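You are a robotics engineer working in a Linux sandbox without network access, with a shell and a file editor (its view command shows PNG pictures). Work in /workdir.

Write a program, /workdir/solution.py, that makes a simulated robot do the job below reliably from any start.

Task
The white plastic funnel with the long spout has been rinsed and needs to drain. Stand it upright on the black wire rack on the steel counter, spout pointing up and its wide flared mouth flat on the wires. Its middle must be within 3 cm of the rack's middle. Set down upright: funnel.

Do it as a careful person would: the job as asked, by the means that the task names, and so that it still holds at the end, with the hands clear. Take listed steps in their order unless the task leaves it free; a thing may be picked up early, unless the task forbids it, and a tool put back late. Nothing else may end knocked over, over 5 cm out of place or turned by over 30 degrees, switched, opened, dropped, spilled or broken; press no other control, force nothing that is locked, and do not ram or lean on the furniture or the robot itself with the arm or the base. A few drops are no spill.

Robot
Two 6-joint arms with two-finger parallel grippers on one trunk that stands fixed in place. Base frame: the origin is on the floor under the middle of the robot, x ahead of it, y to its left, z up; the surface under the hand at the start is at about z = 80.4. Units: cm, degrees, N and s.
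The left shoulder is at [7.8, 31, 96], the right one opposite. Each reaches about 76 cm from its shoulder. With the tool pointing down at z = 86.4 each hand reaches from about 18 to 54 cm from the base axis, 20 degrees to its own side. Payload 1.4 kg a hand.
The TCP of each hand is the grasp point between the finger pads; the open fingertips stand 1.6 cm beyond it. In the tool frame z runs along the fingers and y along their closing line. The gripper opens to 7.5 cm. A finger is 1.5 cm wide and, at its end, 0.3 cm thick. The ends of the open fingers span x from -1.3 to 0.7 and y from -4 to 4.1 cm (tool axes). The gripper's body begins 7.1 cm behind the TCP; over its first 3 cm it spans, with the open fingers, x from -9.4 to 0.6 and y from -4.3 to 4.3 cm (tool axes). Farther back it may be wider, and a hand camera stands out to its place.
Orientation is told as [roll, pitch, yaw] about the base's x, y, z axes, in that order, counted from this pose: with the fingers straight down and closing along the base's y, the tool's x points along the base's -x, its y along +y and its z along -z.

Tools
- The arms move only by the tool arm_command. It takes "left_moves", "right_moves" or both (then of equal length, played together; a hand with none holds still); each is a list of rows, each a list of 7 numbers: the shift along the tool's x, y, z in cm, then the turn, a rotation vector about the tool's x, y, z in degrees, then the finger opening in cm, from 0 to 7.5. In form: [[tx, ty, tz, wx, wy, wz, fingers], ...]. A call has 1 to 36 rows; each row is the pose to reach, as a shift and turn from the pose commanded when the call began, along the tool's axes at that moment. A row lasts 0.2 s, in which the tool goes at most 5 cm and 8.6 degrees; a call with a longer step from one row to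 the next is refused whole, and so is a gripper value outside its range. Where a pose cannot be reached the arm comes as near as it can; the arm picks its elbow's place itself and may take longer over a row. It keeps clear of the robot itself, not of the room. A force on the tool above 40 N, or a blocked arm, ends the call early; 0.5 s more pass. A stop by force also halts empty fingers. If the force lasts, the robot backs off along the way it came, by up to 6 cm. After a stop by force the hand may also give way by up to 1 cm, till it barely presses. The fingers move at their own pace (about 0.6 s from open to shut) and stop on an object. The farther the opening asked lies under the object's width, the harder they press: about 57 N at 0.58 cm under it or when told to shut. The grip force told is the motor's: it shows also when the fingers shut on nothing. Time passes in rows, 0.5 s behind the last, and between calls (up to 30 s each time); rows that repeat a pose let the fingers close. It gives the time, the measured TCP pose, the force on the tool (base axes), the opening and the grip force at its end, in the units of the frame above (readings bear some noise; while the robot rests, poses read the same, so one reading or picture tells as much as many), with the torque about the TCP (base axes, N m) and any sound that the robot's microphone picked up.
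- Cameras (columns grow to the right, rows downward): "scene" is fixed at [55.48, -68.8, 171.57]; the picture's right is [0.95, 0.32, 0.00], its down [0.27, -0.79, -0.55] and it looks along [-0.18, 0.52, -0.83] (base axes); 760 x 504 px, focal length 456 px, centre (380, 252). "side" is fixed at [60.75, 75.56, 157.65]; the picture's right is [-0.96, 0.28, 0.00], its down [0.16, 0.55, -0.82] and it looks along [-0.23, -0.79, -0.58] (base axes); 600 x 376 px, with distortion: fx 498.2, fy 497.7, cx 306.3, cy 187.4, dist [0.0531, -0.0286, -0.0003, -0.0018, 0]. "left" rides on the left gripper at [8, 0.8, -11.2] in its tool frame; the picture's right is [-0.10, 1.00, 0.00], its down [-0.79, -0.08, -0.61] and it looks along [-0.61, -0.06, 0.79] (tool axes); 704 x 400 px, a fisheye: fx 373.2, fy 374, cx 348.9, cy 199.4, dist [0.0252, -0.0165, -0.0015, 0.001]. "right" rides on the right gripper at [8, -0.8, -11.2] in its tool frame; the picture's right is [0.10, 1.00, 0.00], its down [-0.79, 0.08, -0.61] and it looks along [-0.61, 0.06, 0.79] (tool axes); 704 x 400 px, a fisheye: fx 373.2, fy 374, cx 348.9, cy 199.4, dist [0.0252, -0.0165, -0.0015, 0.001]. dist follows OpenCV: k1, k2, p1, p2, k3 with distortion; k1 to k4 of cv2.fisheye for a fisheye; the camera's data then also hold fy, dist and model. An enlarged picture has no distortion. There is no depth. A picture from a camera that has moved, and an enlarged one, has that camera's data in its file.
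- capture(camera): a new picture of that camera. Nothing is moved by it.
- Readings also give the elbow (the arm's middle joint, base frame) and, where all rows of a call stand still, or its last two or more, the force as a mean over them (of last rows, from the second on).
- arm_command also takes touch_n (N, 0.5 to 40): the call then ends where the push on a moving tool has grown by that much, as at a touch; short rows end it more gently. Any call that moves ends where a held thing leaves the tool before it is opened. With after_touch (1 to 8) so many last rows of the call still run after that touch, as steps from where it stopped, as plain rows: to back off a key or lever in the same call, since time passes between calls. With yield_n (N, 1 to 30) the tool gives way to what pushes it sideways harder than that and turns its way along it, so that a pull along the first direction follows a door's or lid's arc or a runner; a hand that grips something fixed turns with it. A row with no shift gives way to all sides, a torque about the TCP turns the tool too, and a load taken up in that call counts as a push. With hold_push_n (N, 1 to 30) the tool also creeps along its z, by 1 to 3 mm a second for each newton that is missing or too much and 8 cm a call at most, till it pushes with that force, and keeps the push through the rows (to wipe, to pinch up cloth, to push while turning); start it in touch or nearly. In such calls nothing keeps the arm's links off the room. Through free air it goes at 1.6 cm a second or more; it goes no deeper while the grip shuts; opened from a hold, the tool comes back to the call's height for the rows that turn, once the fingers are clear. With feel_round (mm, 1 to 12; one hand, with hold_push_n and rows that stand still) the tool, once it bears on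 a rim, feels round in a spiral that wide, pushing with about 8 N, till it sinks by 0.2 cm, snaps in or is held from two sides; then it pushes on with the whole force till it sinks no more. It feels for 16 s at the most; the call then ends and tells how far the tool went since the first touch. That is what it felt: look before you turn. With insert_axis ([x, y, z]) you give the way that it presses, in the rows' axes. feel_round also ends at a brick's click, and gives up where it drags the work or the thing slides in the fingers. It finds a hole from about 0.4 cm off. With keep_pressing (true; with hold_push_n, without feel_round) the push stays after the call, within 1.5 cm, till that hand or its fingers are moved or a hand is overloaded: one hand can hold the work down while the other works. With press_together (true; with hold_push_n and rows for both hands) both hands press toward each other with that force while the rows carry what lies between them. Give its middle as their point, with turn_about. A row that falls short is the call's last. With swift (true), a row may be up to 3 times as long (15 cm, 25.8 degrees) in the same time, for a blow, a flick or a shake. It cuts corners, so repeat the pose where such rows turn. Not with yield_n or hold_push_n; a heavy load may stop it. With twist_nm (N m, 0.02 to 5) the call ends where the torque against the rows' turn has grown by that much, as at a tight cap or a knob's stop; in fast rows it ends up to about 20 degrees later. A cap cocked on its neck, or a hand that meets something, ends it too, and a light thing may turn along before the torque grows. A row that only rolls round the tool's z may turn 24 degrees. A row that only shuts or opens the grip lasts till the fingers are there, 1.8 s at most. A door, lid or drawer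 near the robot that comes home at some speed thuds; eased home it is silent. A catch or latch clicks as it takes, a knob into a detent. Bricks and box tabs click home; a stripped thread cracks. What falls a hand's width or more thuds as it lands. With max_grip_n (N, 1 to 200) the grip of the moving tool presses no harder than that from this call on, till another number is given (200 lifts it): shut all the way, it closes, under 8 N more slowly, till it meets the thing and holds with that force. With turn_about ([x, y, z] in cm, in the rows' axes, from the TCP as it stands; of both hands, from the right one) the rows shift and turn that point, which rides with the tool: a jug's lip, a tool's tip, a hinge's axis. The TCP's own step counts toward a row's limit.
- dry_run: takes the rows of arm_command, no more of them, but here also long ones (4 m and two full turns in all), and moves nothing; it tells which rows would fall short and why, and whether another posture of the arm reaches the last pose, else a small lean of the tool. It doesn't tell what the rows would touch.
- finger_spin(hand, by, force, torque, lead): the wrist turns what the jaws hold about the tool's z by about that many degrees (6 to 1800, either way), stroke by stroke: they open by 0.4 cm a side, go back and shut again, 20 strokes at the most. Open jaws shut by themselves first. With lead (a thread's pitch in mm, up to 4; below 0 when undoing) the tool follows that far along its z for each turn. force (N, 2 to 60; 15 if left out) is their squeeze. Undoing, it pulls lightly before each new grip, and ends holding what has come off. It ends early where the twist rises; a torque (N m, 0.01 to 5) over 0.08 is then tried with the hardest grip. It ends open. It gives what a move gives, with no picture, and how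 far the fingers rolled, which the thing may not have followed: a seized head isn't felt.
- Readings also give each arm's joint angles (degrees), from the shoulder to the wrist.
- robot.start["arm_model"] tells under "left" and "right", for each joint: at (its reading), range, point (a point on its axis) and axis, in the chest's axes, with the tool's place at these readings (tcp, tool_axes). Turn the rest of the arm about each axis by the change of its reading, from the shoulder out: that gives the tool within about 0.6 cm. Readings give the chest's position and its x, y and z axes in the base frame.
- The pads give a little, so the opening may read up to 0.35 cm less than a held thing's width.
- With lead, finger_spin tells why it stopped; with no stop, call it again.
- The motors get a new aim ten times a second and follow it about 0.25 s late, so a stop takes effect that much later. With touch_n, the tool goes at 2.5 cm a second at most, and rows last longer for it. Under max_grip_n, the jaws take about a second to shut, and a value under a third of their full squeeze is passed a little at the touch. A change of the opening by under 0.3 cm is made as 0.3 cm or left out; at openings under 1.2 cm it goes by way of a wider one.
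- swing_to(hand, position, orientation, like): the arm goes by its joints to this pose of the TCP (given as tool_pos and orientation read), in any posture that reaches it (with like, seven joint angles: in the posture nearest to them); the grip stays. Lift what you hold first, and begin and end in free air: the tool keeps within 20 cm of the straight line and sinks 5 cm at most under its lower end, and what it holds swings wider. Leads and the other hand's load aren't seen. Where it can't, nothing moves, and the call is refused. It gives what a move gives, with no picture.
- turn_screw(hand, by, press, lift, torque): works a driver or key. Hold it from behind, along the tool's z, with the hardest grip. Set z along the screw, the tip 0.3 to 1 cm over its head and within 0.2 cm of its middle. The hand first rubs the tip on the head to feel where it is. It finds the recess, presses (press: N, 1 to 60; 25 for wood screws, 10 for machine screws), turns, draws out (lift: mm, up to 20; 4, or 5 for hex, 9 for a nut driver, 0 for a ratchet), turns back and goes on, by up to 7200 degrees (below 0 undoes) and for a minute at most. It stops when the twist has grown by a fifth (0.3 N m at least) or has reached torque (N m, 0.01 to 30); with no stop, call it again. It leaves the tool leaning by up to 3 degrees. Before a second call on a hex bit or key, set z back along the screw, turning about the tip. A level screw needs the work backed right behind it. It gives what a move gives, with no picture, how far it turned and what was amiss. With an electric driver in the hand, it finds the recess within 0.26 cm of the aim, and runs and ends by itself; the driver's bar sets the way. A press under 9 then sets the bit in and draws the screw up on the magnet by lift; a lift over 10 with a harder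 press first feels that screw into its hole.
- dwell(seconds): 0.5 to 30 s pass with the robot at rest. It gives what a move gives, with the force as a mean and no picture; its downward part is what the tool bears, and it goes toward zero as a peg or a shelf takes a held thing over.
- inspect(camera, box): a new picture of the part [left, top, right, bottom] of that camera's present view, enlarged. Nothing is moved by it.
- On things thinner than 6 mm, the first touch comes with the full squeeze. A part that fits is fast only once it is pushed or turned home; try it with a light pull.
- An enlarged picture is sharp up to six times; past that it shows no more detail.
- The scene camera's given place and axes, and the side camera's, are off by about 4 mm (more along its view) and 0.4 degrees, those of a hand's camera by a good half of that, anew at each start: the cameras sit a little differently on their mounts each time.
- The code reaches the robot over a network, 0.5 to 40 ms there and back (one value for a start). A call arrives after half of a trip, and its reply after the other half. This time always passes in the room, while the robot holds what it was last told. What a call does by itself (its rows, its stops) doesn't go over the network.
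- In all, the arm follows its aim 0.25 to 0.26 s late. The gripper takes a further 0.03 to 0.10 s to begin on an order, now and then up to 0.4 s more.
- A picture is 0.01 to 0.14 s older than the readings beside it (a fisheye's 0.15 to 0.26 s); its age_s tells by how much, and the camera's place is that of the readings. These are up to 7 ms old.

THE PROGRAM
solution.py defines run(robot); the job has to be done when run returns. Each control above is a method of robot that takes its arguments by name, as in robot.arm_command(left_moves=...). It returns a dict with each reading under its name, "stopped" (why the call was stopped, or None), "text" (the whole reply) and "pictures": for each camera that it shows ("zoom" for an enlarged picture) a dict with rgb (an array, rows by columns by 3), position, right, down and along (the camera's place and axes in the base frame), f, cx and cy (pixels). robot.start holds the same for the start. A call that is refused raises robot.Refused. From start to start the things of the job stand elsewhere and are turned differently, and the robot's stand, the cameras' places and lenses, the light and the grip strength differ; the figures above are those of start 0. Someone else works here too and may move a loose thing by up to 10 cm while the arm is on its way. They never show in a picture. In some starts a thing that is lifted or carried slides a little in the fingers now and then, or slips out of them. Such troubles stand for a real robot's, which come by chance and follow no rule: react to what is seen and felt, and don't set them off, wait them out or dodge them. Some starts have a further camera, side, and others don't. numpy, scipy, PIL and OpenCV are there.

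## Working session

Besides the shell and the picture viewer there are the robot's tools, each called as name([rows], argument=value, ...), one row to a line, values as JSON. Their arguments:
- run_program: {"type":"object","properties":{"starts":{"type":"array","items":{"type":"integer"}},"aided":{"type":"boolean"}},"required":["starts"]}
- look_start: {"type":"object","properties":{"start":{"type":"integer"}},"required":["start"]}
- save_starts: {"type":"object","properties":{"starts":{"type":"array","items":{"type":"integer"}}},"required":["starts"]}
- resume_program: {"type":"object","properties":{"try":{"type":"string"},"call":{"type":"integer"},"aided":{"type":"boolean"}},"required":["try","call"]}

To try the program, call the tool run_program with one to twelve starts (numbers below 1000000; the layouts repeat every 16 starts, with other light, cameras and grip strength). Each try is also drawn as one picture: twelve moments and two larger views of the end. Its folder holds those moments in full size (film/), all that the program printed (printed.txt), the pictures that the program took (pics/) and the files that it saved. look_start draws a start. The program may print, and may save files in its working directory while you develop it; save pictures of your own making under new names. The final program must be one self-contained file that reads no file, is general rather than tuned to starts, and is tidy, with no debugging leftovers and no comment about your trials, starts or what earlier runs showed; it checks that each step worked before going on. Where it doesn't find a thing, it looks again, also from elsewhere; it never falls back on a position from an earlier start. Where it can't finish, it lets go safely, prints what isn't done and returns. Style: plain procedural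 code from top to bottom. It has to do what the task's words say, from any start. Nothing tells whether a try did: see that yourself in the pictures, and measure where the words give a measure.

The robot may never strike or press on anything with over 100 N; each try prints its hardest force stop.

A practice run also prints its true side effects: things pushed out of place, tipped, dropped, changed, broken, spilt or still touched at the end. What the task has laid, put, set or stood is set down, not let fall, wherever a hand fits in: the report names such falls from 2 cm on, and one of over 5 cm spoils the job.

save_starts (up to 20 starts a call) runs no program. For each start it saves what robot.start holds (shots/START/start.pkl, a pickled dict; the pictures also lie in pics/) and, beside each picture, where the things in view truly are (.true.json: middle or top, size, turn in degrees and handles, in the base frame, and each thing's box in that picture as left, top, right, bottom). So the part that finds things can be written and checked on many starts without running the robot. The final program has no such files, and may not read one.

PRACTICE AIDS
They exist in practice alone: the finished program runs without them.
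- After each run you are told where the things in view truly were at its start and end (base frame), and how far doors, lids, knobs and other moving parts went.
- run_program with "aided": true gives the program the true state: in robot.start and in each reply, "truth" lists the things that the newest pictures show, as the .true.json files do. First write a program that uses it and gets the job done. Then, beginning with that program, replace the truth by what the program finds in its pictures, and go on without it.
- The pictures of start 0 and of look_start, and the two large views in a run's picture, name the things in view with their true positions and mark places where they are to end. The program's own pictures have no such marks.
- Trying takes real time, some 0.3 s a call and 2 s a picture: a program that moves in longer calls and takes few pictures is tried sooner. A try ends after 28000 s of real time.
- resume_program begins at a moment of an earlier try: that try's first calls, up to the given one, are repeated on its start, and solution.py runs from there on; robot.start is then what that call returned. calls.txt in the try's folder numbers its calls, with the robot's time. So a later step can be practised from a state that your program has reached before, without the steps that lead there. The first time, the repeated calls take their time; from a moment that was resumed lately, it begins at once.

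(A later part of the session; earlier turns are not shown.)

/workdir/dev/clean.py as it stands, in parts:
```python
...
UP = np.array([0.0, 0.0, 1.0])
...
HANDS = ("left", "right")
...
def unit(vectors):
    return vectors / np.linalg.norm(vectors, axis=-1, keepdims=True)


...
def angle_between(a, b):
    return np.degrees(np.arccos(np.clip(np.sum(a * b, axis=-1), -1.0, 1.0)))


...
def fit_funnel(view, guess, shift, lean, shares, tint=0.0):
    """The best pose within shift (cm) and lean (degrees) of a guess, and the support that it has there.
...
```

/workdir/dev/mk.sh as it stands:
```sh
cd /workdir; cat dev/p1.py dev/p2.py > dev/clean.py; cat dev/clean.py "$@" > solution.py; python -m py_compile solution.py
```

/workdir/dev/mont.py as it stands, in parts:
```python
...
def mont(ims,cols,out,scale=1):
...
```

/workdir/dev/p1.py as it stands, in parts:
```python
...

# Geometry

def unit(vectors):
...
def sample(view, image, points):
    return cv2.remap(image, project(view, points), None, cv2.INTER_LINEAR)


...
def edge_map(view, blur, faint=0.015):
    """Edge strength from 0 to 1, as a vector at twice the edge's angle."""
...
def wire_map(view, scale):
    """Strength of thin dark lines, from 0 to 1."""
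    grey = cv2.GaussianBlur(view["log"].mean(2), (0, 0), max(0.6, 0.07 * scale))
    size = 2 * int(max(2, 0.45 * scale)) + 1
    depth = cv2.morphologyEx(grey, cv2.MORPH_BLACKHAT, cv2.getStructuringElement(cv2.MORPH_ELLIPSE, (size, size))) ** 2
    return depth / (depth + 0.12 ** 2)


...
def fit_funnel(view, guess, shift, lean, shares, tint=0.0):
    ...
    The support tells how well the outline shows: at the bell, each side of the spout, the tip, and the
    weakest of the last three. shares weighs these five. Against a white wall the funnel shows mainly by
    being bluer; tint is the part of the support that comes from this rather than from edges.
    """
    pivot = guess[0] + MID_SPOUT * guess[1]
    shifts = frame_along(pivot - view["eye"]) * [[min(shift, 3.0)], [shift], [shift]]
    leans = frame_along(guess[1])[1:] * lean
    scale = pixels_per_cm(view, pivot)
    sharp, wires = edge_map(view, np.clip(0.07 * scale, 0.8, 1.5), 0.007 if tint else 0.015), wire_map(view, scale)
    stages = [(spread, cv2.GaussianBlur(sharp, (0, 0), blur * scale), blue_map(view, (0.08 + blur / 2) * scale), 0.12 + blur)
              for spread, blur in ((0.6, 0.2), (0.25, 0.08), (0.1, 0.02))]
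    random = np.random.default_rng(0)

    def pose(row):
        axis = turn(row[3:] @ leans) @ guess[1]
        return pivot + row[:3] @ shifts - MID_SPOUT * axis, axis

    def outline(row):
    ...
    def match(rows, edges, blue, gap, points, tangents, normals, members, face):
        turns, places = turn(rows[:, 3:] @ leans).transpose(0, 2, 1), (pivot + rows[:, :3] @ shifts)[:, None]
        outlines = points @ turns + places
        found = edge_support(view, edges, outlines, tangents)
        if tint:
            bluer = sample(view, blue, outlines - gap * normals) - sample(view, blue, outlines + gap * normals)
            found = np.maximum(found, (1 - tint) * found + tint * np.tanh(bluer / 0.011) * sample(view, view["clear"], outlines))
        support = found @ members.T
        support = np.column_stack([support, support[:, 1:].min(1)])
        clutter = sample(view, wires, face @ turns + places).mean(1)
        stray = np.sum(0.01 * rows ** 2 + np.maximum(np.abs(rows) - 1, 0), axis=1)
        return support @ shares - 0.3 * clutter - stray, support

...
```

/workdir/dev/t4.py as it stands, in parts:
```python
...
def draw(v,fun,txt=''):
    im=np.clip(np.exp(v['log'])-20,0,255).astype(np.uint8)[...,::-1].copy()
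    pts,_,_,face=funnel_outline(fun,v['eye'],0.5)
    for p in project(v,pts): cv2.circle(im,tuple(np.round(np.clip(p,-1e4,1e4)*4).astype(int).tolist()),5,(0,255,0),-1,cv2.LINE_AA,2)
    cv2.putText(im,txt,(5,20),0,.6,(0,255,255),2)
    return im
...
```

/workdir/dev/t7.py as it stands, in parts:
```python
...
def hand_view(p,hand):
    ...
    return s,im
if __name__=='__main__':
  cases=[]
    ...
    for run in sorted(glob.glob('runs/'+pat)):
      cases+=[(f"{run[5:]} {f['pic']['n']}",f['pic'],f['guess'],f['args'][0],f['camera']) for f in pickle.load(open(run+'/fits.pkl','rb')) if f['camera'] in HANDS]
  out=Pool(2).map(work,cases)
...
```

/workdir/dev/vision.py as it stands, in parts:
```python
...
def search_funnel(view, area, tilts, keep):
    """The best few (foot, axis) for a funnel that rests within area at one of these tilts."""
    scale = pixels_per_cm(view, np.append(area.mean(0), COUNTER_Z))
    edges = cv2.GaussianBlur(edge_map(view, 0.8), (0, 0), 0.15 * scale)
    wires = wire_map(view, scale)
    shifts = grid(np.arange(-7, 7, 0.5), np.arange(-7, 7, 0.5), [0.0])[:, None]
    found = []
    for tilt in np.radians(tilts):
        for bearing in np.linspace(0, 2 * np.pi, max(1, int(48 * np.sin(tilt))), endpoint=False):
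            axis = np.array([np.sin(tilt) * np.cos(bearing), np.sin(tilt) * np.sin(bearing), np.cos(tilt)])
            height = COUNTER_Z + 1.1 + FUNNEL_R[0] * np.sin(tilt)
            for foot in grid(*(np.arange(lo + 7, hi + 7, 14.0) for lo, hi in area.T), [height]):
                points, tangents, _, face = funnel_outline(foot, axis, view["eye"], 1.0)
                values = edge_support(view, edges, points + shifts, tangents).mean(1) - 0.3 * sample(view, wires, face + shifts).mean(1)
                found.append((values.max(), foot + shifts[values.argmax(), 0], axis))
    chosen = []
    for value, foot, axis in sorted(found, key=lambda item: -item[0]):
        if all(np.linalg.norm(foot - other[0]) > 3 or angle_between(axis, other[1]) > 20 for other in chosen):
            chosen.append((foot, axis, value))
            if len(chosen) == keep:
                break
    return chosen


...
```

View /workdir/dev/z.png

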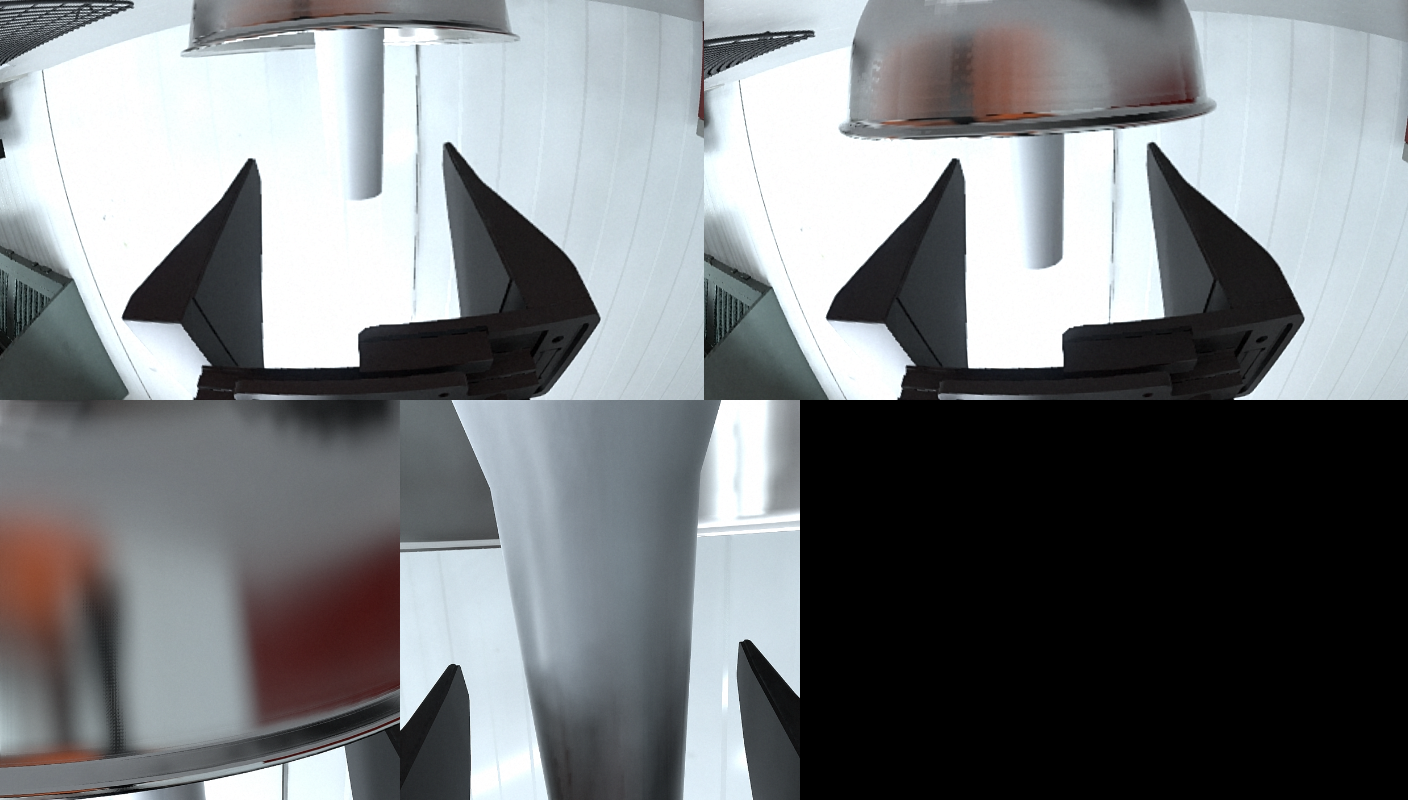

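```bash
cd /workdir; cp dev/p1.py dev/p1_b.py; cp dev/p2.py dev/p2_b.py; cat > dev/t10.py <<'E'
import sys,pickle,glob,time,os
sys.path.insert(0,'dev')
from clean import *
import clean
from t4 import draw
from t7 import hand_view
from mont import mont
from multiprocessing import Pool
np.set_printoptions(precision=2,suppress=True,linewidth=200)
cv2.setNumThreads(1)
SH=np.array([0.1,0.2,0.2,0.3,0.2])
def fit(v,g,reach):
    return clean.fit_spout(v,g,reach) if hasattr(clean,'fit_spout') else fit_funnel(v,g,reach,9,SH,0.55)
def bright(p,level):
    p=dict(p)
    if level:
        wall=np.percentile(p['rgb'][60:300,270:430].mean(2),80)
        p['rgb']=np.clip(p['rgb']*max(level/wall,1.0) if wall<250 else p['rgb'],0,255).astype(np.uint8)
    return p
def work(case):
    name,p,g,reach,hand,ref,level=case
    v=hand_view(bright(p,level),hand)
    fun,q=fit(v,g,reach)
    d=fun[0]+11*fun[1]-ref[0]-11*ref[1]
    cam=np.array([p['right'],p['down'],p['along']])@d
    im=draw(v,fun)[:,190:520].copy();cv2.putText(im,f'{name} L{level}',(5,20),0,.6,(255,0,0),2);cv2.putText(im,f'{cam.round(1)} {q[4]:.2f} {q@SH:.2f}',(5,380),0,.6,(255,255,0),2)
    return name,level,cam,q,im,fun
if __name__=='__main__':
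  cases=[]
  refs=pickle.load(open('dev/refs.pkl','rb')) if os.path.exists('dev/refs.pkl') else {}
  levels=eval(sys.argv[1])
  for pat in sys.argv[2:]:
    for run in sorted(glob.glob('runs/'+pat)):
      for f in pickle.load(open(run+'/fits.pkl','rb')):
        if f['camera'] in HANDS:
          name=f"{run[5:]} {f['pic']['n']}"
          cases+=[(name,f['pic'],f['guess'],f['args'][0],f['camera'],refs.get(name,f['result'][0]),l) for l in levels]
  t=time.time();out=Pool(2).map(work,cases);print(len(cases),time.time()-t)
  pickle.dump({n:f for n,l,c,q,im,f in out if l==0},open('dev/last.pkl','wb'))
  bad=[]
  for l in levels:
    o=[x for x in out if x[1]==l]
    ok=np.array([abs(x[2][0])<1.0 and np.linalg.norm(x[2])<2.2 for x in o]);sure=np.array([x[3][4]>0.4 and x[3]@SH>0.52 for x in o])
    print(l,'good&sure',(ok&sure).sum(),'good&unsure',(ok&~sure).sum(),'bad&sure',(~ok&sure).sum(),'bad&unsure',(~ok&~sure).sum(),'rms',np.sqrt(np.mean([x[2]**2 for x,k in zip(o,ok) if k],0)))
    bad+=[x for x,k,s in zip(o,ok,sure) if not(k and s)]
  for x in bad[:40]: print(x[0],x[1],x[2],x[3])
  if bad: mont([x[4] for x in bad][:32],8,'dev/z.png',0.72)
E
sh dev/mk.sh dev/wrap.py; python dev/t10.py '[0,265,290]' '011*' '012*' '014*' '015_start54' '015_start6'
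```

```text
267 99.45978593826294
0 good&sure 79 good&unsure 10 bad&sure 0 bad&unsure 0 rms [0.01 0.01 0.06]
265 good&sure 51 good&unsure 19 bad&sure 6 bad&unsure 13 rms [0.19 0.48 0.56]
290 good&sure 31 good&unsure 28 bad&sure 4 bad&unsure 26 rms [0.09 0.58 0.66]
014_start47 39 0 [-0. -0.  0.] [0.   0.32 0.94 0.27 0.27]
014_start54 13 0 [ 0. -0.  0.] [0.11 0.9  0.9  0.32 0.32]
014_start54 26 0 [-0. -0. -0.] [0.05 0.9  0.88 0.34 0.34]
014_start54 45 0 [0. 0. 0.] [0.19 0.03 1.   0.66 0.03]
014_start54 47 0 [-0.  0. -0.] [0.   0.62 0.99 0.29 0.29]
015_start54 13 0 [0. 0. 0.] [0.09 0.93 0.87 0.33 0.33]
015_start54 26 0 [-0. -0. -0.] [0.05 0.84 0.91 0.33 0.33]
015_start54 40 0 [-0.  0. -0.] [0.38 0.02 1.   0.66 0.02]
015_start54 51 0 [-0. -0.  0.] [0.22 0.36 0.95 0.89 0.36]
015_start6 65 0 [-0. -0. -0.] [0.   0.43 0.48 0.19 0.19]
011_start39 11 265 [-0.03 -0.26 -2.98] [0.02 0.45 0.84 0.45 0.45]
012_start32 11 265 [-0.03 -0.2  -2.24] [0.05 0.7  0.66 0.45 0.45]
012_start32 41 265 [ 0.07 -2.13 -1.4 ] [0.   0.84 0.82 0.3  0.3 ]
012_start34 11 265 [-0.1   0.12  1.5 ] [0.19 0.28 0.89 0.61 0.28]
012_start36 11 265 [-2.98 -4.09  0.53] [0.03 0.32 0.67 0.37 0.32]
012_start37 11 265 [-3.48 -2.64  2.64] [0.02 0.19 0.77 0.2  0.19]
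012_start37 25 265 [-3.55 -2.53  1.95] [0.08 0.22 0.58 0.22 0.22]
012_start37 27 265 [ 0.27 -1.88 -1.39] [0.   0.95 0.97 0.69 0.69]
012_start37 39 265 [ 2.86 -6.51 -2.19] [0.   0.37 0.41 0.71 0.37]
012_start37 41 265 [ 0.22 -1.77 -1.27] [0.   0.47 0.89 0.16 0.16]
012_start38 11 265 [3.05 0.53 0.68] [0.   0.87 0.18 0.38 0.18]
012_start38 13 265 [0.05 0.03 1.36] [0.1  0.05 0.72 0.33 0.05]
012_start40 11 265 [0.2  0.52 3.57] [0.36 0.68 0.98 0.91 0.68]
012_start41 11 265 [-0.99  0.29  0.76] [0.   0.4  0.8  0.53 0.4 ]
012_start44 11 265 [ 1.55 -0.05 -3.29] [0.05 0.85 0.87 0.49 0.49]
014_start37 11 265 [-3.51 -2.15  1.18] [0.02 0.3  0.69 0.26 0.26]
014_start37 13 265 [ 0.3  -1.63 -2.02] [0.   0.84 0.98 0.59 0.59]
014_start45 11 265 [ 0.54 -0.04  2.62] [0.18 0.25 0.98 0.72 0.25]
014_start46 13 265 [ 0.29 -2.02 -2.03] [0.   0.93 0.96 0.46 0.46]
014_start47 39 265 [ 0.2  -1.56 -0.97] [0.   0.57 0.89 0.24 0.24]
014_start49 11 265 [ 0.16 -0.07  3.08] [0.15 0.43 0.98 0.88 0.43]
014_start49 13 265 [0.14 0.39 0.83] [0.11 0.39 0.95 0.74 0.39]
014_start50 11 265 [0.56 0.15 3.56] [0.24 0.32 0.96 0.7  0.32]
014_start51 13 265 [ 0.05 -1.38 -1.14] [0.   0.77 0.99 0.17 0.17]
014_start53 39 265 [ 0.99 -4.89 -2.37] [0.   0.47 0.82 0.37 0.37]
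014_start54 13 265 [ 0. -0.  0.] [0.11 0.9  0.9  0.32 0.32]
014_start54 26 265 [-0. -0. -0.] [0.05 0.9  0.88 0.34 0.34]
014_start54 45 265 [0. 0. 0.] [0.19 0.03 1.   0.66 0.03]
014_start54 47 265 [-0.  0. -0.] [0.   0.62 0.99 0.29 0.29]
014_start54 83 265 [-0.49  0.02  0.08] [0.   0.39 0.85 0.66 0.39]
```

View /workdir/dev/z.png

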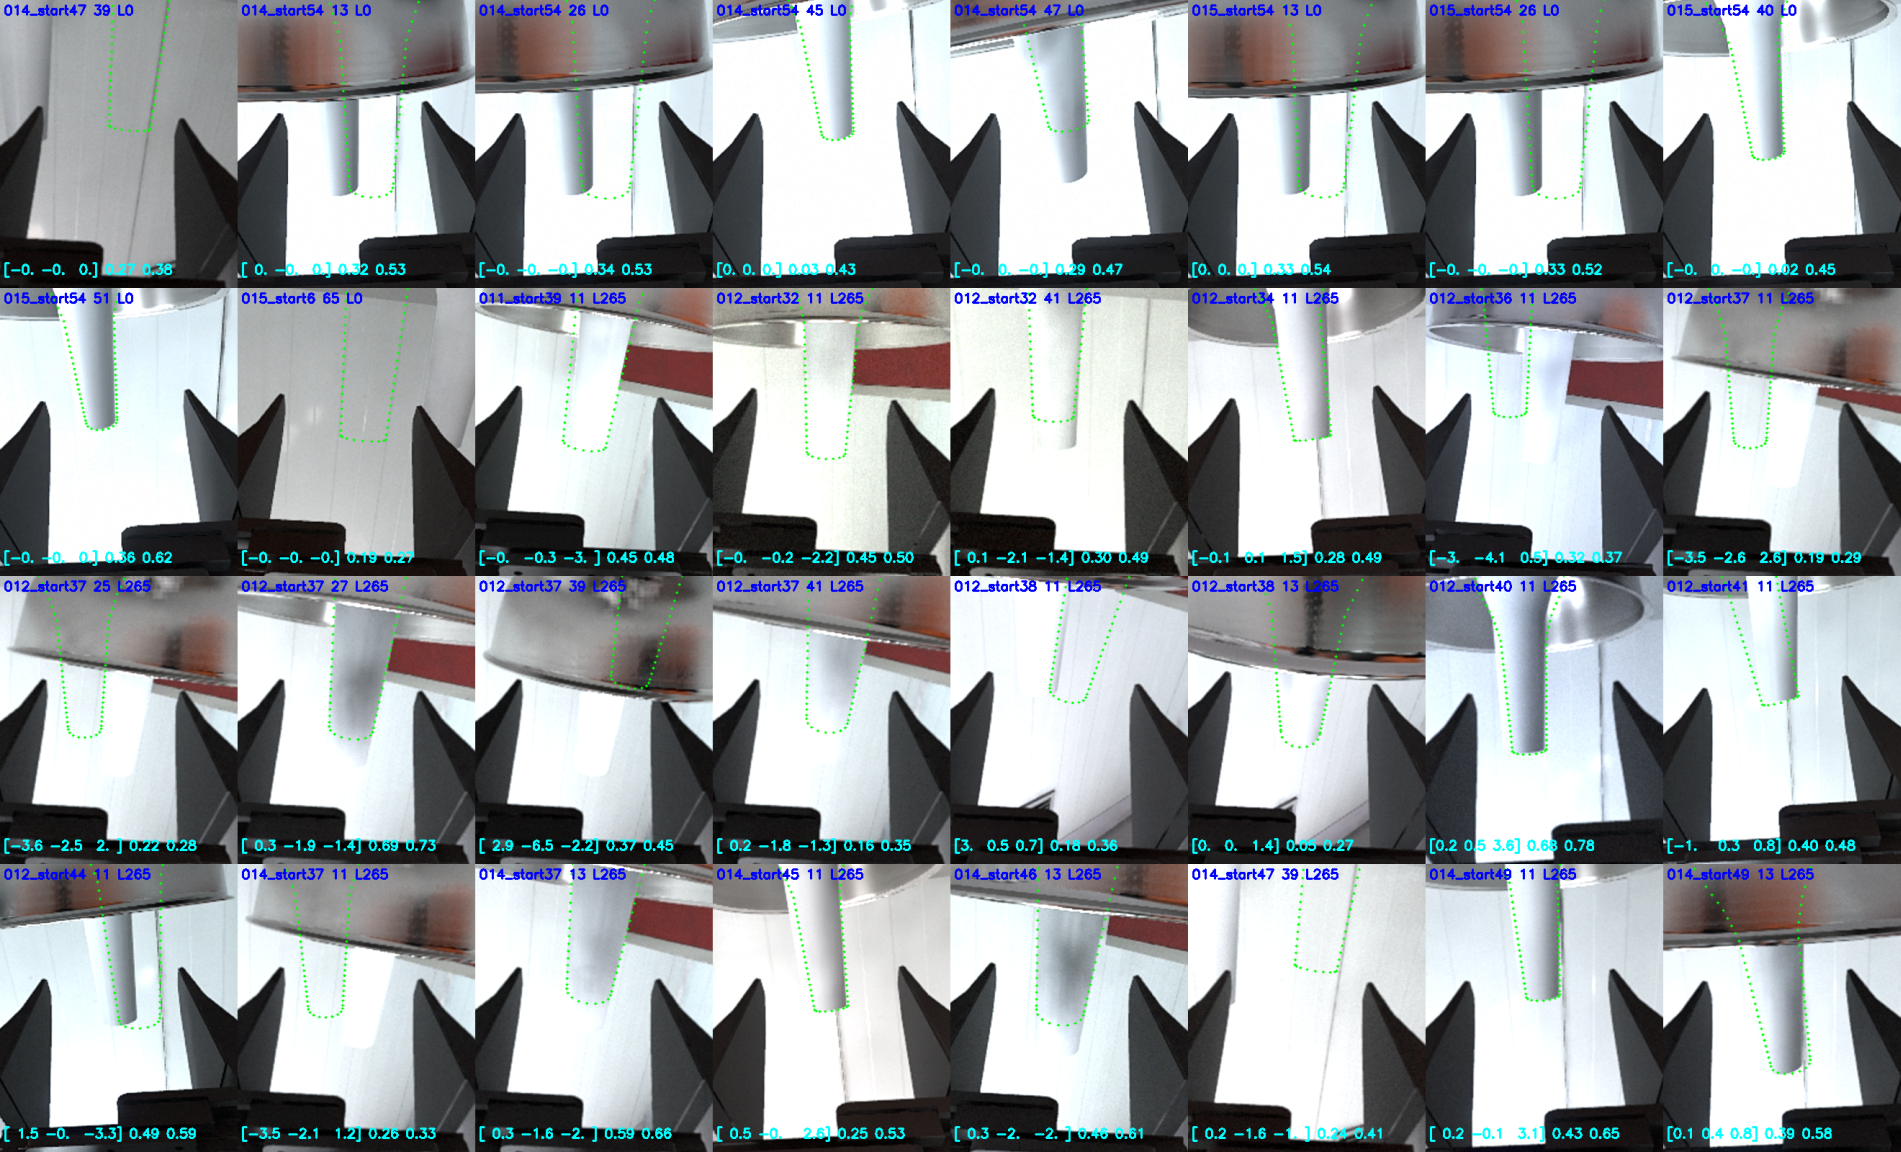

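```bash
cd /workdir; python - <<'E'
import sys,pickle,glob
sys.path.insert(0,'dev')
from clean import *
np.set_printoptions(precision=2,suppress=True,linewidth=200)
A={4.0:[],2.0:[]}
for pat in ['011*','012*','014*','015*']:
  for run in sorted(glob.glob('runs/'+pat)):
    if 'start54' in run: continue
    for f in pickle.load(open(run+'/fits.pkl','rb')):
      if f['camera'] in HANDS and f['result'][1][4]>0.45:
        fun,g=f['result'][0],f['guess'];d=fun[0]+11*fun[1]-g[0]-11*g[1]
        r=unit(np.array(f['pic']['right'])*[1,1,0]);fw=np.cross(r,UP)
        fw*=np.sign(fw@f['pic']['along'])
        A[f['args'][0]].append([d@fw,d@r,d[2],angle_between(fun[1],g[1]),np.degrees((fun[1]-g[1])@fw),np.degrees((fun[1]-g[1])@r),np.percentile(f['pic']['rgb'][60:300,270:430].mean(2),80)])
for k,a in A.items():
    a=np.array(a);print(k,len(a),'mean',a.mean(0),'sd',a.std(0),'\nmin',a.min(0),'max',a.max(0))
print(np.sort(np.array(A[4.0])[:,-1]).round())
E
```

```text
4.0 39 mean [  0.06   0.03   0.68   3.69   1.2   -0.   171.44] sd [ 1.01  0.9   1.64  2.01  3.23  2.36 32.66] 
min [ -2.09  -2.11  -1.8    0.69  -7.88  -3.39 115.  ] max [  2.41   1.28   4.03   8.68   8.56   5.68 236.67]
2.0 39 mean [  0.58   0.08   0.26   3.55   0.24  -0.34 162.68] sd [ 0.69  0.2   0.33  2.6   3.62  2.43 29.55] 
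min [ -0.49  -0.4   -0.49   0.05  -9.04  -4.42 115.  ] max [  2.01   0.42   1.08  11.72  11.61   5.2  225.33]
[115. 121. 122. 126. 129. 130. 131. 135. 137. 144. 151. 153. 155. 158. 159. 160. 164. 166. 168. 170. 170. 176. 179. 183. 184. 188. 190. 195. 197. 200. 201. 202. 204. 210. 213. 213. 221. 233. 237.]
```

```bash
cd /workdir; python - <<'E'
s=open('dev/p1.py').read()
s=s.replace('''    sharp, wires = edge_map(view, np.clip(0.07 * scale, 0.8, 1.5), 0.007 if tint else 0.015), wire_map(view, scale)
''','''    wires = wire_map(view, scale)
    if tint and P['close']:
        view = {**view, "log": cv2.morphologyEx(view["log"], cv2.MORPH_CLOSE, np.ones((P['close'], P['close'])))}
    sharp = edge_map(view, np.clip(0.07 * scale, 0.8, 1.5), 0.007 if tint else 0.015)
    if tint and P['amp']:
        sharp = (1 - P['amp']) * sharp + P['amp'] * edge_map(view, np.clip(0.07 * scale, 0.8, 1.5), 0.04)
    if tint and P['face']:
        strong = edge_map(view, 1.0, 0.06)
        wires = np.maximum(wires, P['face'] * cv2.dilate(np.hypot(strong[..., 0], strong[..., 1]), np.ones((7, 7))))
    burnt = cv2.GaussianBlur((view["rgb"][..., 1:].min(2) > P['level']).astype(np.float32), (0, 0), 2.0) * view["clear"]
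''')
s=s.replace('''sample(view, view["clear"], outlines))
        support''','''sample(view, view["clear"], outlines))
            found = np.maximum(found, P['burnt'] * sample(view, burnt, outlines) + np.minimum(found, 0))
        support''')
s=s.replace('''        return support @ shares - 0.3 * clutter - stray, support''','''        if tint:
            stray = stray + P['prior'] * np.sum((rows[:, :3] @ shifts)[:, :2] ** 2, axis=1)
        return support @ shares - 0.3 * clutter - stray, support''')
s=s.replace("# Geometry\n","import os\nP = dict(close=0, amp=0, face=0, level=248, burnt=0, prior=0); P.update(eval('dict(' + os.environ.get('P', '') + ')'))\n# Geometry\n")
open('dev/p1.py','w').write(s)
E
sh dev/mk.sh dev/wrap.py
P='close=7,burnt=0.45,prior=0.012' python dev/t10.py '[0]' '014_start54' '015_start54'  '014_start47' '015_start6'
```

```text
31 13.399631977081299
0 good&sure 21 good&unsure 0 bad&sure 8 bad&unsure 2 rms [0.24 0.16 0.62]
014_start54 11 0 [-1.62 -0.02  2.79] [0.   0.46 1.   0.79 0.46]
014_start54 24 0 [-1.67  0.07  1.92] [0.04 0.45 1.   0.75 0.45]
014_start54 45 0 [-0.36  0.02 -2.91] [0.03 0.45 1.   0.74 0.45]
014_start54 47 0 [ 0.07  3.59 -2.18] [0.05 0.45 1.   0.75 0.45]
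015_start54 11 0 [-1.57  0.05  3.08] [0.02 0.46 0.99 0.79 0.46]
015_start54 24 0 [-1.67  0.04  2.23] [0.04 0.45 0.99 0.74 0.45]
015_start54 40 0 [ 0.1 -0.1 -2.7] [0.28 0.45 0.99 0.77 0.45]
015_start54 51 0 [-0.16 -0.21 -3.14] [0.03 0.49 1.   0.81 0.49]
014_start47 39 0 [-0.61  2.97  1.4 ] [0.07 0.16 0.64 0.19 0.16]
015_start6 65 0 [-1.69  2.24  3.18] [0.04 0.13 0.4  0.12 0.12]
```

View /workdir/dev/z.png

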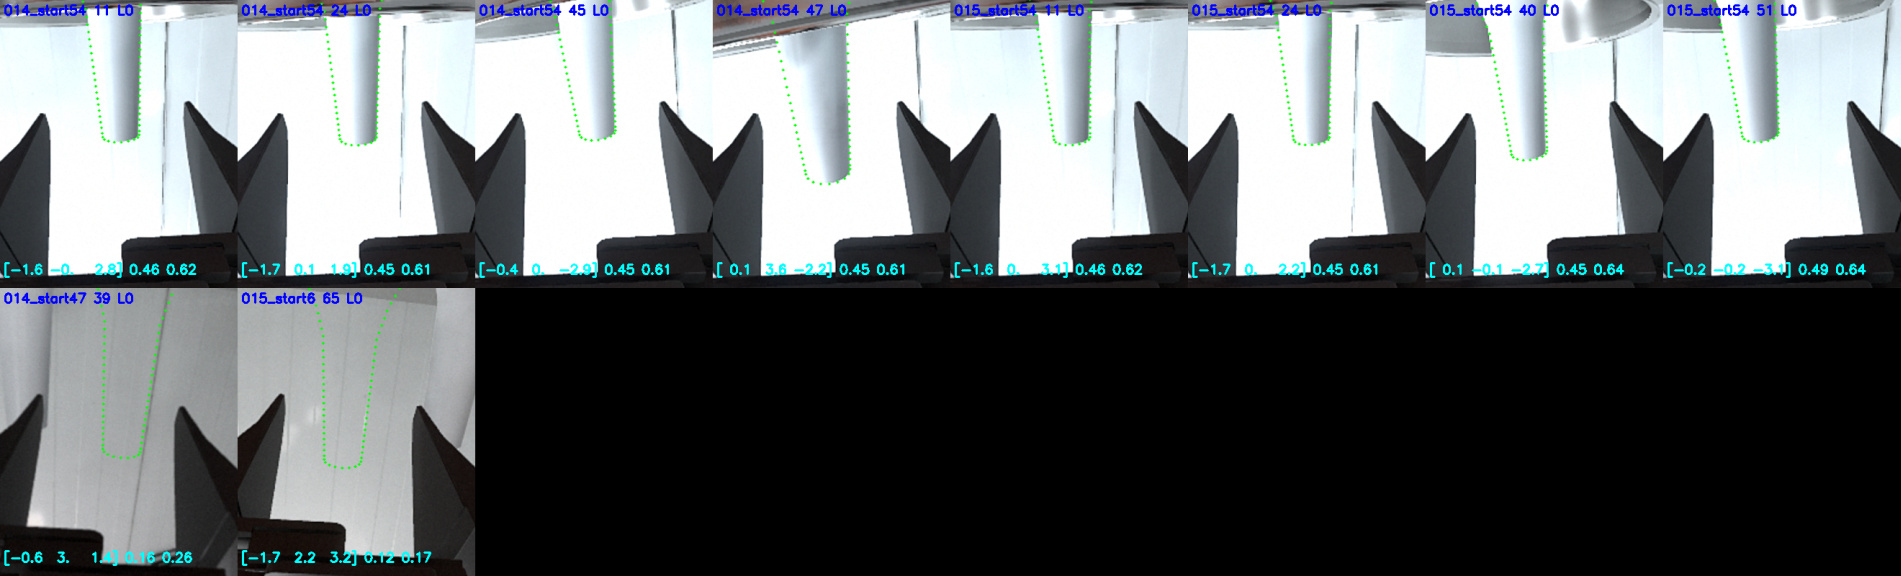

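```bash
cd /workdir; for p in 'close=7,burnt=0.45,prior=0.012' 'close=7,burnt=0.45,prior=0.012,amp=0.4' 'close=7,burnt=0.45,prior=0.02,face=0.7' 'close=7,burnt=0.55,prior=0.02,level=240'; do echo $p; P=$p python dev/t10.py '[0,265]' '011*' '012*' '014_start[34]*' '014_start5[01235]' | head -3; done
```

```text
close=7,burnt=0.45,prior=0.012
126 53.54427361488342
0 good&sure 62 good&unsure 0 bad&sure 0 bad&unsure 1 rms [0.04 0.08 0.52]
265 good&sure 45 good&unsure 8 bad&sure 6 bad&unsure 4 rms [0.2  0.36 0.79]
close=7,burnt=0.45,prior=0.012,amp=0.4
126 53.69220471382141
0 good&sure 58 good&unsure 4 bad&sure 0 bad&unsure 1 rms [0.04 0.11 0.49]
265 good&sure 43 good&unsure 9 bad&sure 4 bad&unsure 7 rms [0.11 0.36 0.7 ]
close=7,burnt=0.45,prior=0.02,face=0.7
126 53.17840099334717
0 good&sure 62 good&unsure 0 bad&sure 0 bad&unsure 1 rms [0.04 0.14 0.59]
265 good&sure 46 good&unsure 6 bad&sure 5 bad&unsure 6 rms [0.16 0.42 0.66]
close=7,burnt=0.55,prior=0.02,level=240
126 53.974425077438354
0 good&sure 62 good&unsure 0 bad&sure 0 bad&unsure 1 rms [0.04 0.09 0.57]
265 good&sure 47 good&unsure 0 bad&sure 11 bad&unsure 5 rms [0.13 0.25 0.71]
```

```bash
cd /workdir; P='close=7,burnt=0.5,prior=0.02,level=243' python dev/t10.py '[265]' '011*' '012*' '014_start[34]*' '014_start5[01235]'
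```

```text
63 26.7654230594635
265 good&sure 48 good&unsure 2 bad&sure 7 bad&unsure 6 rms [0.08 0.31 0.67]
011_start39 11 265 [ 0.45 -2.99 -1.42] [0.   0.8  0.91 0.5  0.5 ]
012_start32 11 265 [ 0.01 -3.19 -2.73] [0.   0.68 0.87 0.51 0.51]
012_start36 11 265 [ 0.39 -3.57 -2.5 ] [0.   0.53 0.88 0.47 0.47]
012_start37 11 265 [-1.18 -0.52  0.66] [0.2  0.49 0.5  0.5  0.49]
012_start37 13 265 [ 0.27 -1.9  -1.69] [0.   0.93 0.93 0.64 0.64]
012_start37 25 265 [-1.25 -0.69  1.26] [0.2  0.49 0.5  0.5  0.49]
012_start37 27 265 [ 0.25 -1.81 -1.91] [0.   0.95 0.95 0.7  0.7 ]
012_start37 39 265 [-1.46 -0.54  2.06] [0.19 0.47 0.47 0.5  0.47]
012_start37 41 265 [-0.27  0.13 -2.06] [0.09 0.5  0.73 0.5  0.5 ]
012_start38 13 265 [-0.22  0.85  0.21] [0.07 0.5  0.78 0.49 0.49]
014_start37 11 265 [-1.92 -0.78  0.87] [0.15 0.46 0.5  0.5  0.46]
014_start37 13 265 [ 0.17 -1.39 -2.19] [0.   0.69 0.95 0.65 0.65]
014_start47 39 265 [-2.08  4.51  2.66] [0.24 0.5  0.5  0.5  0.5 ]
014_start51 11 265 [ 0.18 -2.24 -1.16] [0.   0.65 0.7  0.53 0.53]
014_start55 11 265 [ 0.34 -2.09 -1.1 ] [0.   0.63 0.78 0.5  0.5 ]
```

View /workdir/dev/z.png

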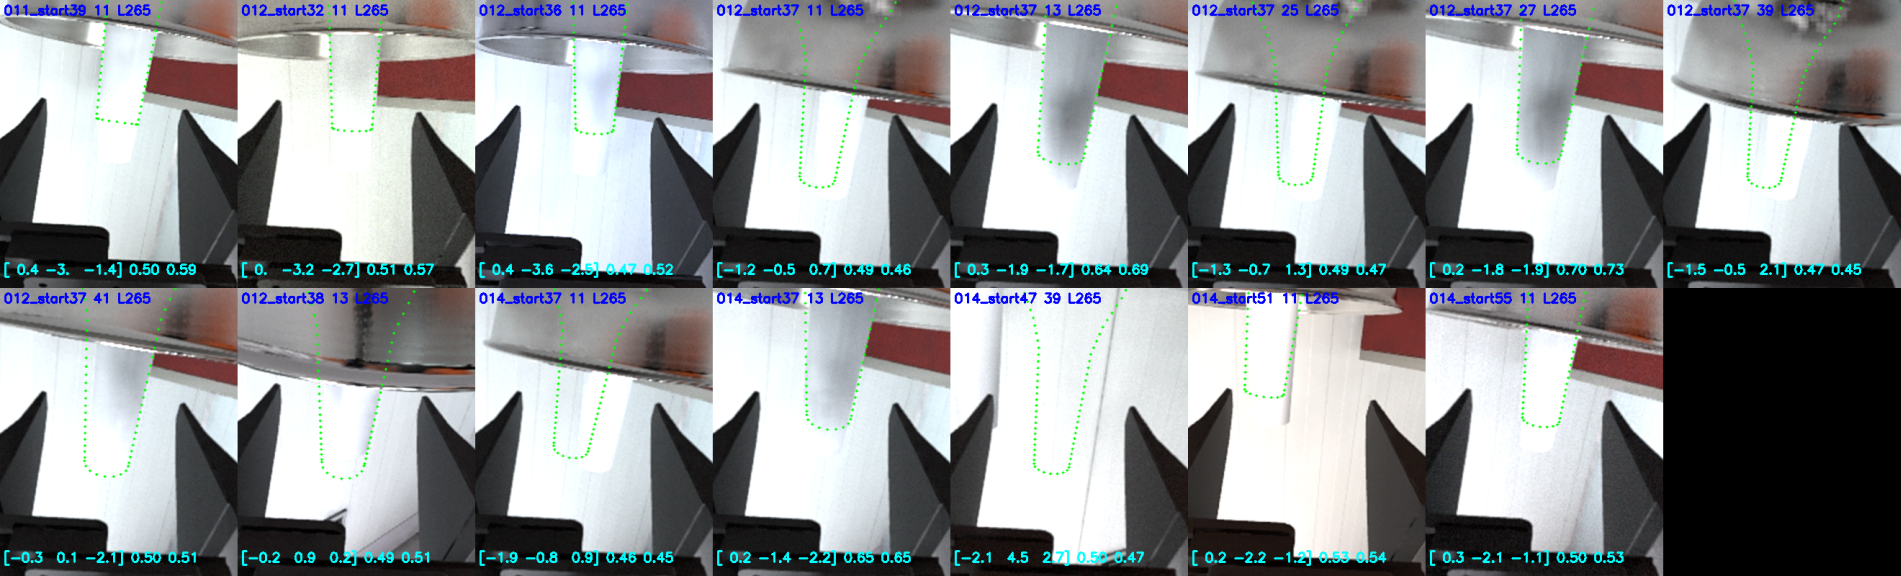

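```bash
cd /workdir; cat runs/015_start6/log.txt | cut -c1-200; cat runs/015_start6/printed.txt
```

```text
   8.2    rack 6 err [ 0.06  1.01 -0.3 ] [0.68 0.83]
   8.2    fit 7 zoom moved [-0.12 -0.07 -0.05] lean 1 err [-0.15  0.88 -0.05] tilt 1/0 [0.43 0.93 0.98 0.92 0.92] 0.78
   8.2    fit 8 zoom moved [-0.17 -0.36 -1.06] lean 5 err [-41.67 -12.56  -1.05] tilt 5/0 [0.21 0.86 0.75 0.16 0.16] 0.37
   8.2 SURVEY foot [67.02 14.06 81.5 ] axis [0.01 0.01 1.  ] rack [ 60.46 -29.79  82.2   85.78] bowl [66.52 13.56] off 44.34 true 44.29
   8.2 PLAN ('left', array([10.5, 16. ]), array([-11.,  49.,   5.,  17., -13.,   3.]))
  17.2    fit 11 left moved [ 0.2  -1.39 -0.57] lean 3 err [ 0.15 -0.06 -0.57] tilt 3/0 [0.01 0.72 1.   0.77 0.72] 0.72
  20.2    fit 13 left moved [ 0.83 -0.71  0.58] lean 1 err [ 1.09 -0.78  0.01] tilt 1/0 [0.13 0.79 1.   0.94 0.79] 0.81
  26.6 grip 12.5 3.58
  26.6 PICK_UP True at [68.46 12.09 91.68] lag [-0.05  0.2   0.33] w 3.58 true [67.  12.8 90. ] 2
  26.6    place (array([ 55.46, -21.13,  82.2 ]), 'off 10.0')
  29.8       carry True [ 68.51  12.06 101.26] w 3.58 [67.  12.7 99.5] 3
  32.6    STOP 18 arm_command stopped in row 3 (left hand): the held thing left the tool; the commanded pose is now the measured one
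  32.6       carry False [ 68.6   12.02 104.38] w 0.9 [63.8 10.4 88.9] 61
  32.6 CARRY False at [ 68.6   12.02 104.38] lag [0. 0. 0.] w 0.9 true [63.8 10.4 88.9] 61
  34.5 grip 0.1 7.5
  42.9 LET_GO None at [ 10.24  54.26 107.69] lag [-0.02  0.07 -0.16] w 7.5 true [63.8 10.4 88.9] 61
  42.9    rack 24 err [ 0.06  1.01 -0.29] [0.68 0.84]
  42.9    fit 25 zoom moved [-0.19 -0.39 -0.92] lean 5 err [-38.51 -10.01   0.19] tilt 5/61 [0.2  0.87 0.73 0.17 0.17] 0.37
  42.9    fit 26 zoom moved [-0.72 -1.23  0.77] lean 4 err [-26.81  28.03   1.88] tilt 4/61 [0.25 0.14 0.98 0.11 0.11] 0.29
  42.9    fit 27 zoom moved [ 0.57  0.38 -0.47] lean 1 err [-0.56  0.28  0.43] tilt 61/61 [0.72 0.95 0.88 0.95 0.88] 0.86
  42.9    fit 28 zoom moved [ 0.64  0.6  -1.26] lean 3 err [-2.79  3.   -0.54] tilt 57/61 [0.02 0.67 0.41 0.93 0.41] 0.46
  42.9    fit 29 zoom moved [-0.71 -1.38  1.27] lean 11 err [ 2.55  1.44 -0.6 ] tilt 72/61 [0.33 0.8  0.76 0.8  0.76] 0.65
  42.9    fit 30 zoom moved [-0.04 -1.    0.72] lean 5 err [-36.83 -25.87   2.81] tilt 50/61 [0.33 0.91 0.72 0.16 0.16] 0.41
  42.9    fit 31 zoom moved [-0.1   0.95  2.16] lean 10 err [-12.19 -40.75   3.07] tilt 61/61 [0.43 0.14 0.39 0.61 0.14] 0.38
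  42.9    fit 32 zoom moved [-0.79  0.22  2.08] lean 3 err [-12.64 -47.16   2.78] tilt 57/61 [0.5  0.12 0.18 0.74 0.12] 0.40
  42.9 SURVEY foot [69.57 14.58 85.5 ] axis [-0.74 -0.46  0.49] rack [ 60.46 -29.79  82.2   85.77] bowl [67.02 14.06] off 45.30 true 41.34
  42.9 PLAN ('right', array([13.5, 50. ]), array([ 43.,  51.,  -0.,   3., -42.,  46.]))
  90.2    fit 36 right moved [ 2.34 -1.16 -0.24] lean 2 err [ 1.83 -0.85  0.61] tilt 63/61 [0.   0.84 0.94 0.89 0.84] 0.79
  94.3    fit 38 right moved [-0.22  0.1   0.15] lean 2 err [ 1.48 -0.79  0.51] tilt 59/61 [0.   0.8  0.98 0.89 0.8 ] 0.78
 100.7 grip 10.4 3.46
 100.7 PICK_UP True at [62.25  7.44 92.21] lag [0.03 0.14 0.93] w 3.46 true [65.8 11.8 89. ] 60
 100.7    place (array([ 60.46, -29.79,  82.2 ]), 'off 0.0')
 104.3       carry True [ 62.24   7.34 101.27] w 3.35 [65.4 11.5 97. ] 51
 105.8       carry True [ 62.4    7.52 106.19] w 3.35 [ 65.6  11.7 102. ] 52
 110.0       carry True [ 66.13  -2.83 108.31] w 3.35 [ 68.1   0.  102.5] 31
 113.9       carry True [ 66.89 -12.97 100.92] w 3.35 [ 67.5 -11.4  94.3] 14
 117.8       carry True [ 65.34 -22.8  102.75] w 3.35 [ 64.5 -22.1  96.1] 8
 121.7       carry True [ 62.27 -30.94  99.07] w 3.35 [ 60.1 -30.6  92.6] 18
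 121.7 CARRY True at [ 62.27 -30.94  99.07] lag [-0.15  0.12 -0.68] w 3.35 true [ 60.1 -30.6  92.6] 18
 121.7    rack 49 err [ 0.09  1.01 -0.33] [0.66 0.66]
 121.7    fit 50 zoom moved [-0.29 -0.49 -1.76] lean 10 err [-0.32  0.78 -0.61] tilt 10/18 [0.67 0.55 0.78 0.09 0.09] 0.61
 121.7    place (array([ 60.49, -29.79,  82.2 ]), 'off 0.0')
 128.0       step -0.7 z 98.21 lag -1.06 foot 83.1 tilt 13
 128.9       step -0.7 z 98.11 lag -0.46 foot 83.0 tilt 12
 129.9       step 0.7 z 98.16 lag -1.11 foot 83.1 tilt 13
 129.9 SET_DOWN None at [ 62.14 -30.    98.16] lag [-0.14  0.03 -1.11] w 3.35 true [ 60.6 -30.7  91.6] 13
 131.0 grip 0.0 7.49
 138.3 LET_GO None at [ 10.26 -54.2  107.71] lag [-0.   -0.01 -0.14] w 7.49 true [ 57.4 -32.4  90.7] 0
 138.3    rack 60 err [ 0.06  1.   -0.31] [0.69 0.68]
 138.3    fit 61 zoom moved [-0.41 -0.24  0.18] lean 1 err [ 0.65  1.12 -0.52] tilt 1/0 [0.91 0.95 0.96 0.94 0.94] 0.94
 138.3    fit 62 zoom moved [-0.03  0.05 -0.74] lean 2 err [-32.02  33.02  -1.44] tilt 2/0 [0.19 0.89 0.76 0.1  0.1 ] 0.35
 138.3 SURVEY foot [ 57.81 -31.48  82.2 ] axis [0.01 0.01 1.  ] rack [ 60.46 -29.8   82.2   85.74] bowl [68.52 15.06] off 3.13 true 3.40
 138.3 PLAN ('right', array([10.5, 22. ]), array([-1., 39.,  7., 23., -1., -0.]))
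 146.2    fit 65 right moved [-2.66  1.3  -0.33] lean 8 err [-0.09 -6.48 -0.3 ] tilt 7/0 [0.   0.43 0.48 0.19 0.19] 0.27
 146.2 PICK_UP False at [ 49.92 -31.06  96.44] lag [-0.05  0.03  0.45] w 7.49 true [ 55.8 -23.6  90.7] 0
 148.1 grip 0.0 7.49
 156.0 LET_GO None at [ 10.27 -54.2  107.79] lag [ 0.01 -0.01 -0.06] w 7.49 true [ 55.8 -23.6  90.7] 0
 156.0    rack 71 err [ 0.04  1.   -0.27] [0.67 0.7 ]
 156.0    fit 72 zoom moved [-0.01 -0.21 -0.03] lean 1 err [ 0.64  1.35 -0.73] tilt 1/0 [0.9  0.95 0.94 0.94 0.94] 0.93
 156.0    fit 73 zoom moved [0.09 0.4  0.92] lean 3 err [-30.26  24.67   0.23] tilt 3/0 [0.12 0.83 0.8  0.15 0.15] 0.34
 156.0 SURVEY foot [ 55.99 -22.65  82.2 ] axis [0.01 0.01 1.  ] rack [ 60.44 -29.8   82.2   85.82] bowl [68.52 15.06] off 8.42 true 8.54
 156.0 PLAN ('right', array([10.5, 22. ]), array([ 9., 37.,  7., 23., -1., -0.]))
 163.6    fit 76 right moved [-0.1  -1.28 -0.2 ] lean 2 err [ 0.09 -0.17 -0.2 ] tilt 2/0 [0.03 0.6  0.98 0.72 0.6 ] 0.66
 166.6    fit 78 right moved [0.74 0.12 0.32] lean 1 err [ 0.85 -0.03  0.12] tilt 1/0 [0.38 0.92 0.99 0.93 0.92] 0.88
 173.3 grip 10.7 3.54
 173.3 PICK_UP True at [ 57.26 -23.6   93.02] lag [-0.15 -0.06  0.11] w 3.54 true [ 55.8 -23.8  90.7] 0
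 173.3    place (array([ 60.44, -29.8 ,  82.2 ]), 'off 0.0')
 176.2       carry True [ 57.24 -23.58  95.65] w 3.25 [ 55.6 -23.8  90.7] 0
 177.7    STOP 83 arm_command stopped in row 5 (right hand): the held thing left the tool; the commanded pose is now the measured one
 177.7       carry False [ 57.41 -23.46 100.12] w 2.25 [ 54.3 -24.   90.7] 0
 177.7 CARRY False at [ 57.41 -23.46 100.12] lag [0. 0. 0.] w 2.25 true [ 54.3 -24.   90.7] 0
 177.7    rack 85 err [-0.02  0.97 -0.19] [0.65 0.68]
 177.7    fit 86 zoom moved [0.61 1.14 5.04] lean 1 err [ 2.38  2.59 -3.38] tilt 3/0 [0.64 0.79 0.17 0.37 0.17] 0.60
 177.7    rack 88 err [-0.03  0.56 -0.34] [0.71 0.75]
 177.7    fit 89 zoom moved [-2.82 -0.    3.88] lean 4 err [-1.1   1.79 -4.54] tilt 4/0 [0.64 0.05 0.9  0.09 0.05] 0.57
 177.7    place (array([ 60.37, -30.24,  82.2 ]), 'off 0.0')
 183.3       carry True [ 57.28 -23.5  115.9 ] w 0.0 [ 54.3 -24.   90.7] 0
 183.3 CARRY False at [ 57.28 -23.5  115.9 ] lag [-0.13 -0.04  0.12] w 0.0 true [ 54.3 -24.   90.7] 0
 185.4 grip 0.1 7.49
 192.8 LET_GO None at [ 10.2  -54.22 107.82] lag [-0.06 -0.03 -0.03] w 7.49 true [ 54.3 -24.   90.7] 0
 192.8    rack 96 err [ 0.06  1.   -0.29] [0.67 0.69]
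 192.8    fit 97 zoom moved [-0.18 -0.29  0.18] lean 1 err [ 0.49  1.17 -0.52] tilt 1/0 [0.92 0.96 0.93 0.94 0.93] 0.93
 192.8    fit 98 zoom moved [1.66 1.18 0.95] lean 0 err [-0.12  0.68  0.25] tilt 0/0 [0.91 0.94 0.92 0.9  0.9 ] 0.91
 192.8 SURVEY foot [ 54.56 -23.06  82.2 ] axis [0.01 0.01 1.  ] rack [ 60.46 -29.8   82.2   85.8 ] bowl [68.52 15.06] off 8.95 true 9.14
 192.8 PLAN ('right', array([10.5, 22. ]), array([ 8., 36.,  7., 23., -0., -0.]))
 200.7    fit 101 right moved [ 0.31 -1.19 -0.06] lean 1 err [ 0.6  -0.18 -0.06] tilt 1/0 [0.02 0.59 0.98 0.64 0.59] 0.63
 203.7    fit 103 right moved [0.25 0.1  0.19] lean 1 err [ 0.87 -0.03  0.13] tilt 1/0 [0.36 0.96 0.99 0.96 0.96] 0.90
 210.4 grip 11.6 3.52
 210.4 PICK_UP True at [ 55.79 -24.03  92.91] lag [-0.14 -0.05 -0.  ] w 3.52 true [ 54.3 -24.2  90.7] 0
 210.4    place (array([ 60.46, -29.8 ,  82.2 ]), 'off 0.0')
 213.4       carry True [ 55.56 -24.03  95.21] w 3.38 [ 53.6 -24.4  92.6] 1
 214.7       carry True [ 55.69 -24.06  98.11] w 3.38 [ 53.7 -24.3  95.5] 2
 217.0       carry True [ 61.23 -30.99  99.15] w 3.38 [ 59.3 -31.   96.5] 3
 217.0 CARRY True at [ 61.23 -30.99  99.15] lag [-0.35  0.01 -0.25] w 3.38 true [ 59.3 -31.   96.5] 3
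 217.0    rack 111 err [-0.24  0.89  0.13] [0.56 0.6 ]
 217.0    fit 112 zoom moved [-0.98 -0.11  1.28] lean 2 err [0.26 1.01 0.04] tilt 2/3 [ 0.86  0.45 -0.01  0.   -0.01] 0.71
 217.0    place (array([ 60.16, -29.91,  82.2 ]), 'off 0.0')
 222.0       step -0.7 z 94.56 lag 0.14 foot 83.4 tilt 2
 222.9       step -0.7 z 93.78 lag 0.06 foot 82.7 tilt 2
 223.8       step -0.7 z 93.50 lag 0.48 foot 82.4 tilt 2
 224.7       step -0.7 z 93.42 lag 1.10 foot 82.3 tilt 1
 225.7       step 0.7 z 93.45 lag 0.43 foot 82.3 tilt 1
 225.7 SET_DOWN None at [ 62.45 -30.97  93.45] lag [0.19 0.02 0.43] w 3.38 true [ 60.4 -30.9  90.8] 1
 226.8 grip 0.1 7.5
 235.0 LET_GO None at [ 10.28 -54.18 107.73] lag [ 0.02  0.01 -0.12] w 7.5 true [ 60.5 -30.8  90.7] 0
 235.0    rack 124 err [ 0.06  1.   -0.31] [0.66 0.69]
 235.0    fit 125 zoom moved [-0.53 -0.21  0.45] lean 0 err [ 0.45  1.07 -0.25] tilt 0/0 [0.91 0.92 0.94 0.94 0.92] 0.92
 235.0    fit 126 zoom moved [ 0.02  0.15 -0.44] lean 7 err [-34.93  31.86  -1.11] tilt 7/0 [0.17 0.84 0.82 0.18 0.18] 0.37
 235.0 SURVEY foot [ 60.97 -29.75  82.2 ] axis [0.   0.01 1.  ] rack [ 60.46 -29.8   82.2   85.74] bowl [68.52 15.06] off 0.51 true 0.10
The funnel has slipped out of the fingers; looking for it.
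The spout isn't seen where it was; looking again.
The funnel has slipped out of the fingers; looking for it.
Done: the funnel stands on its mouth in the middle of the rack.
```

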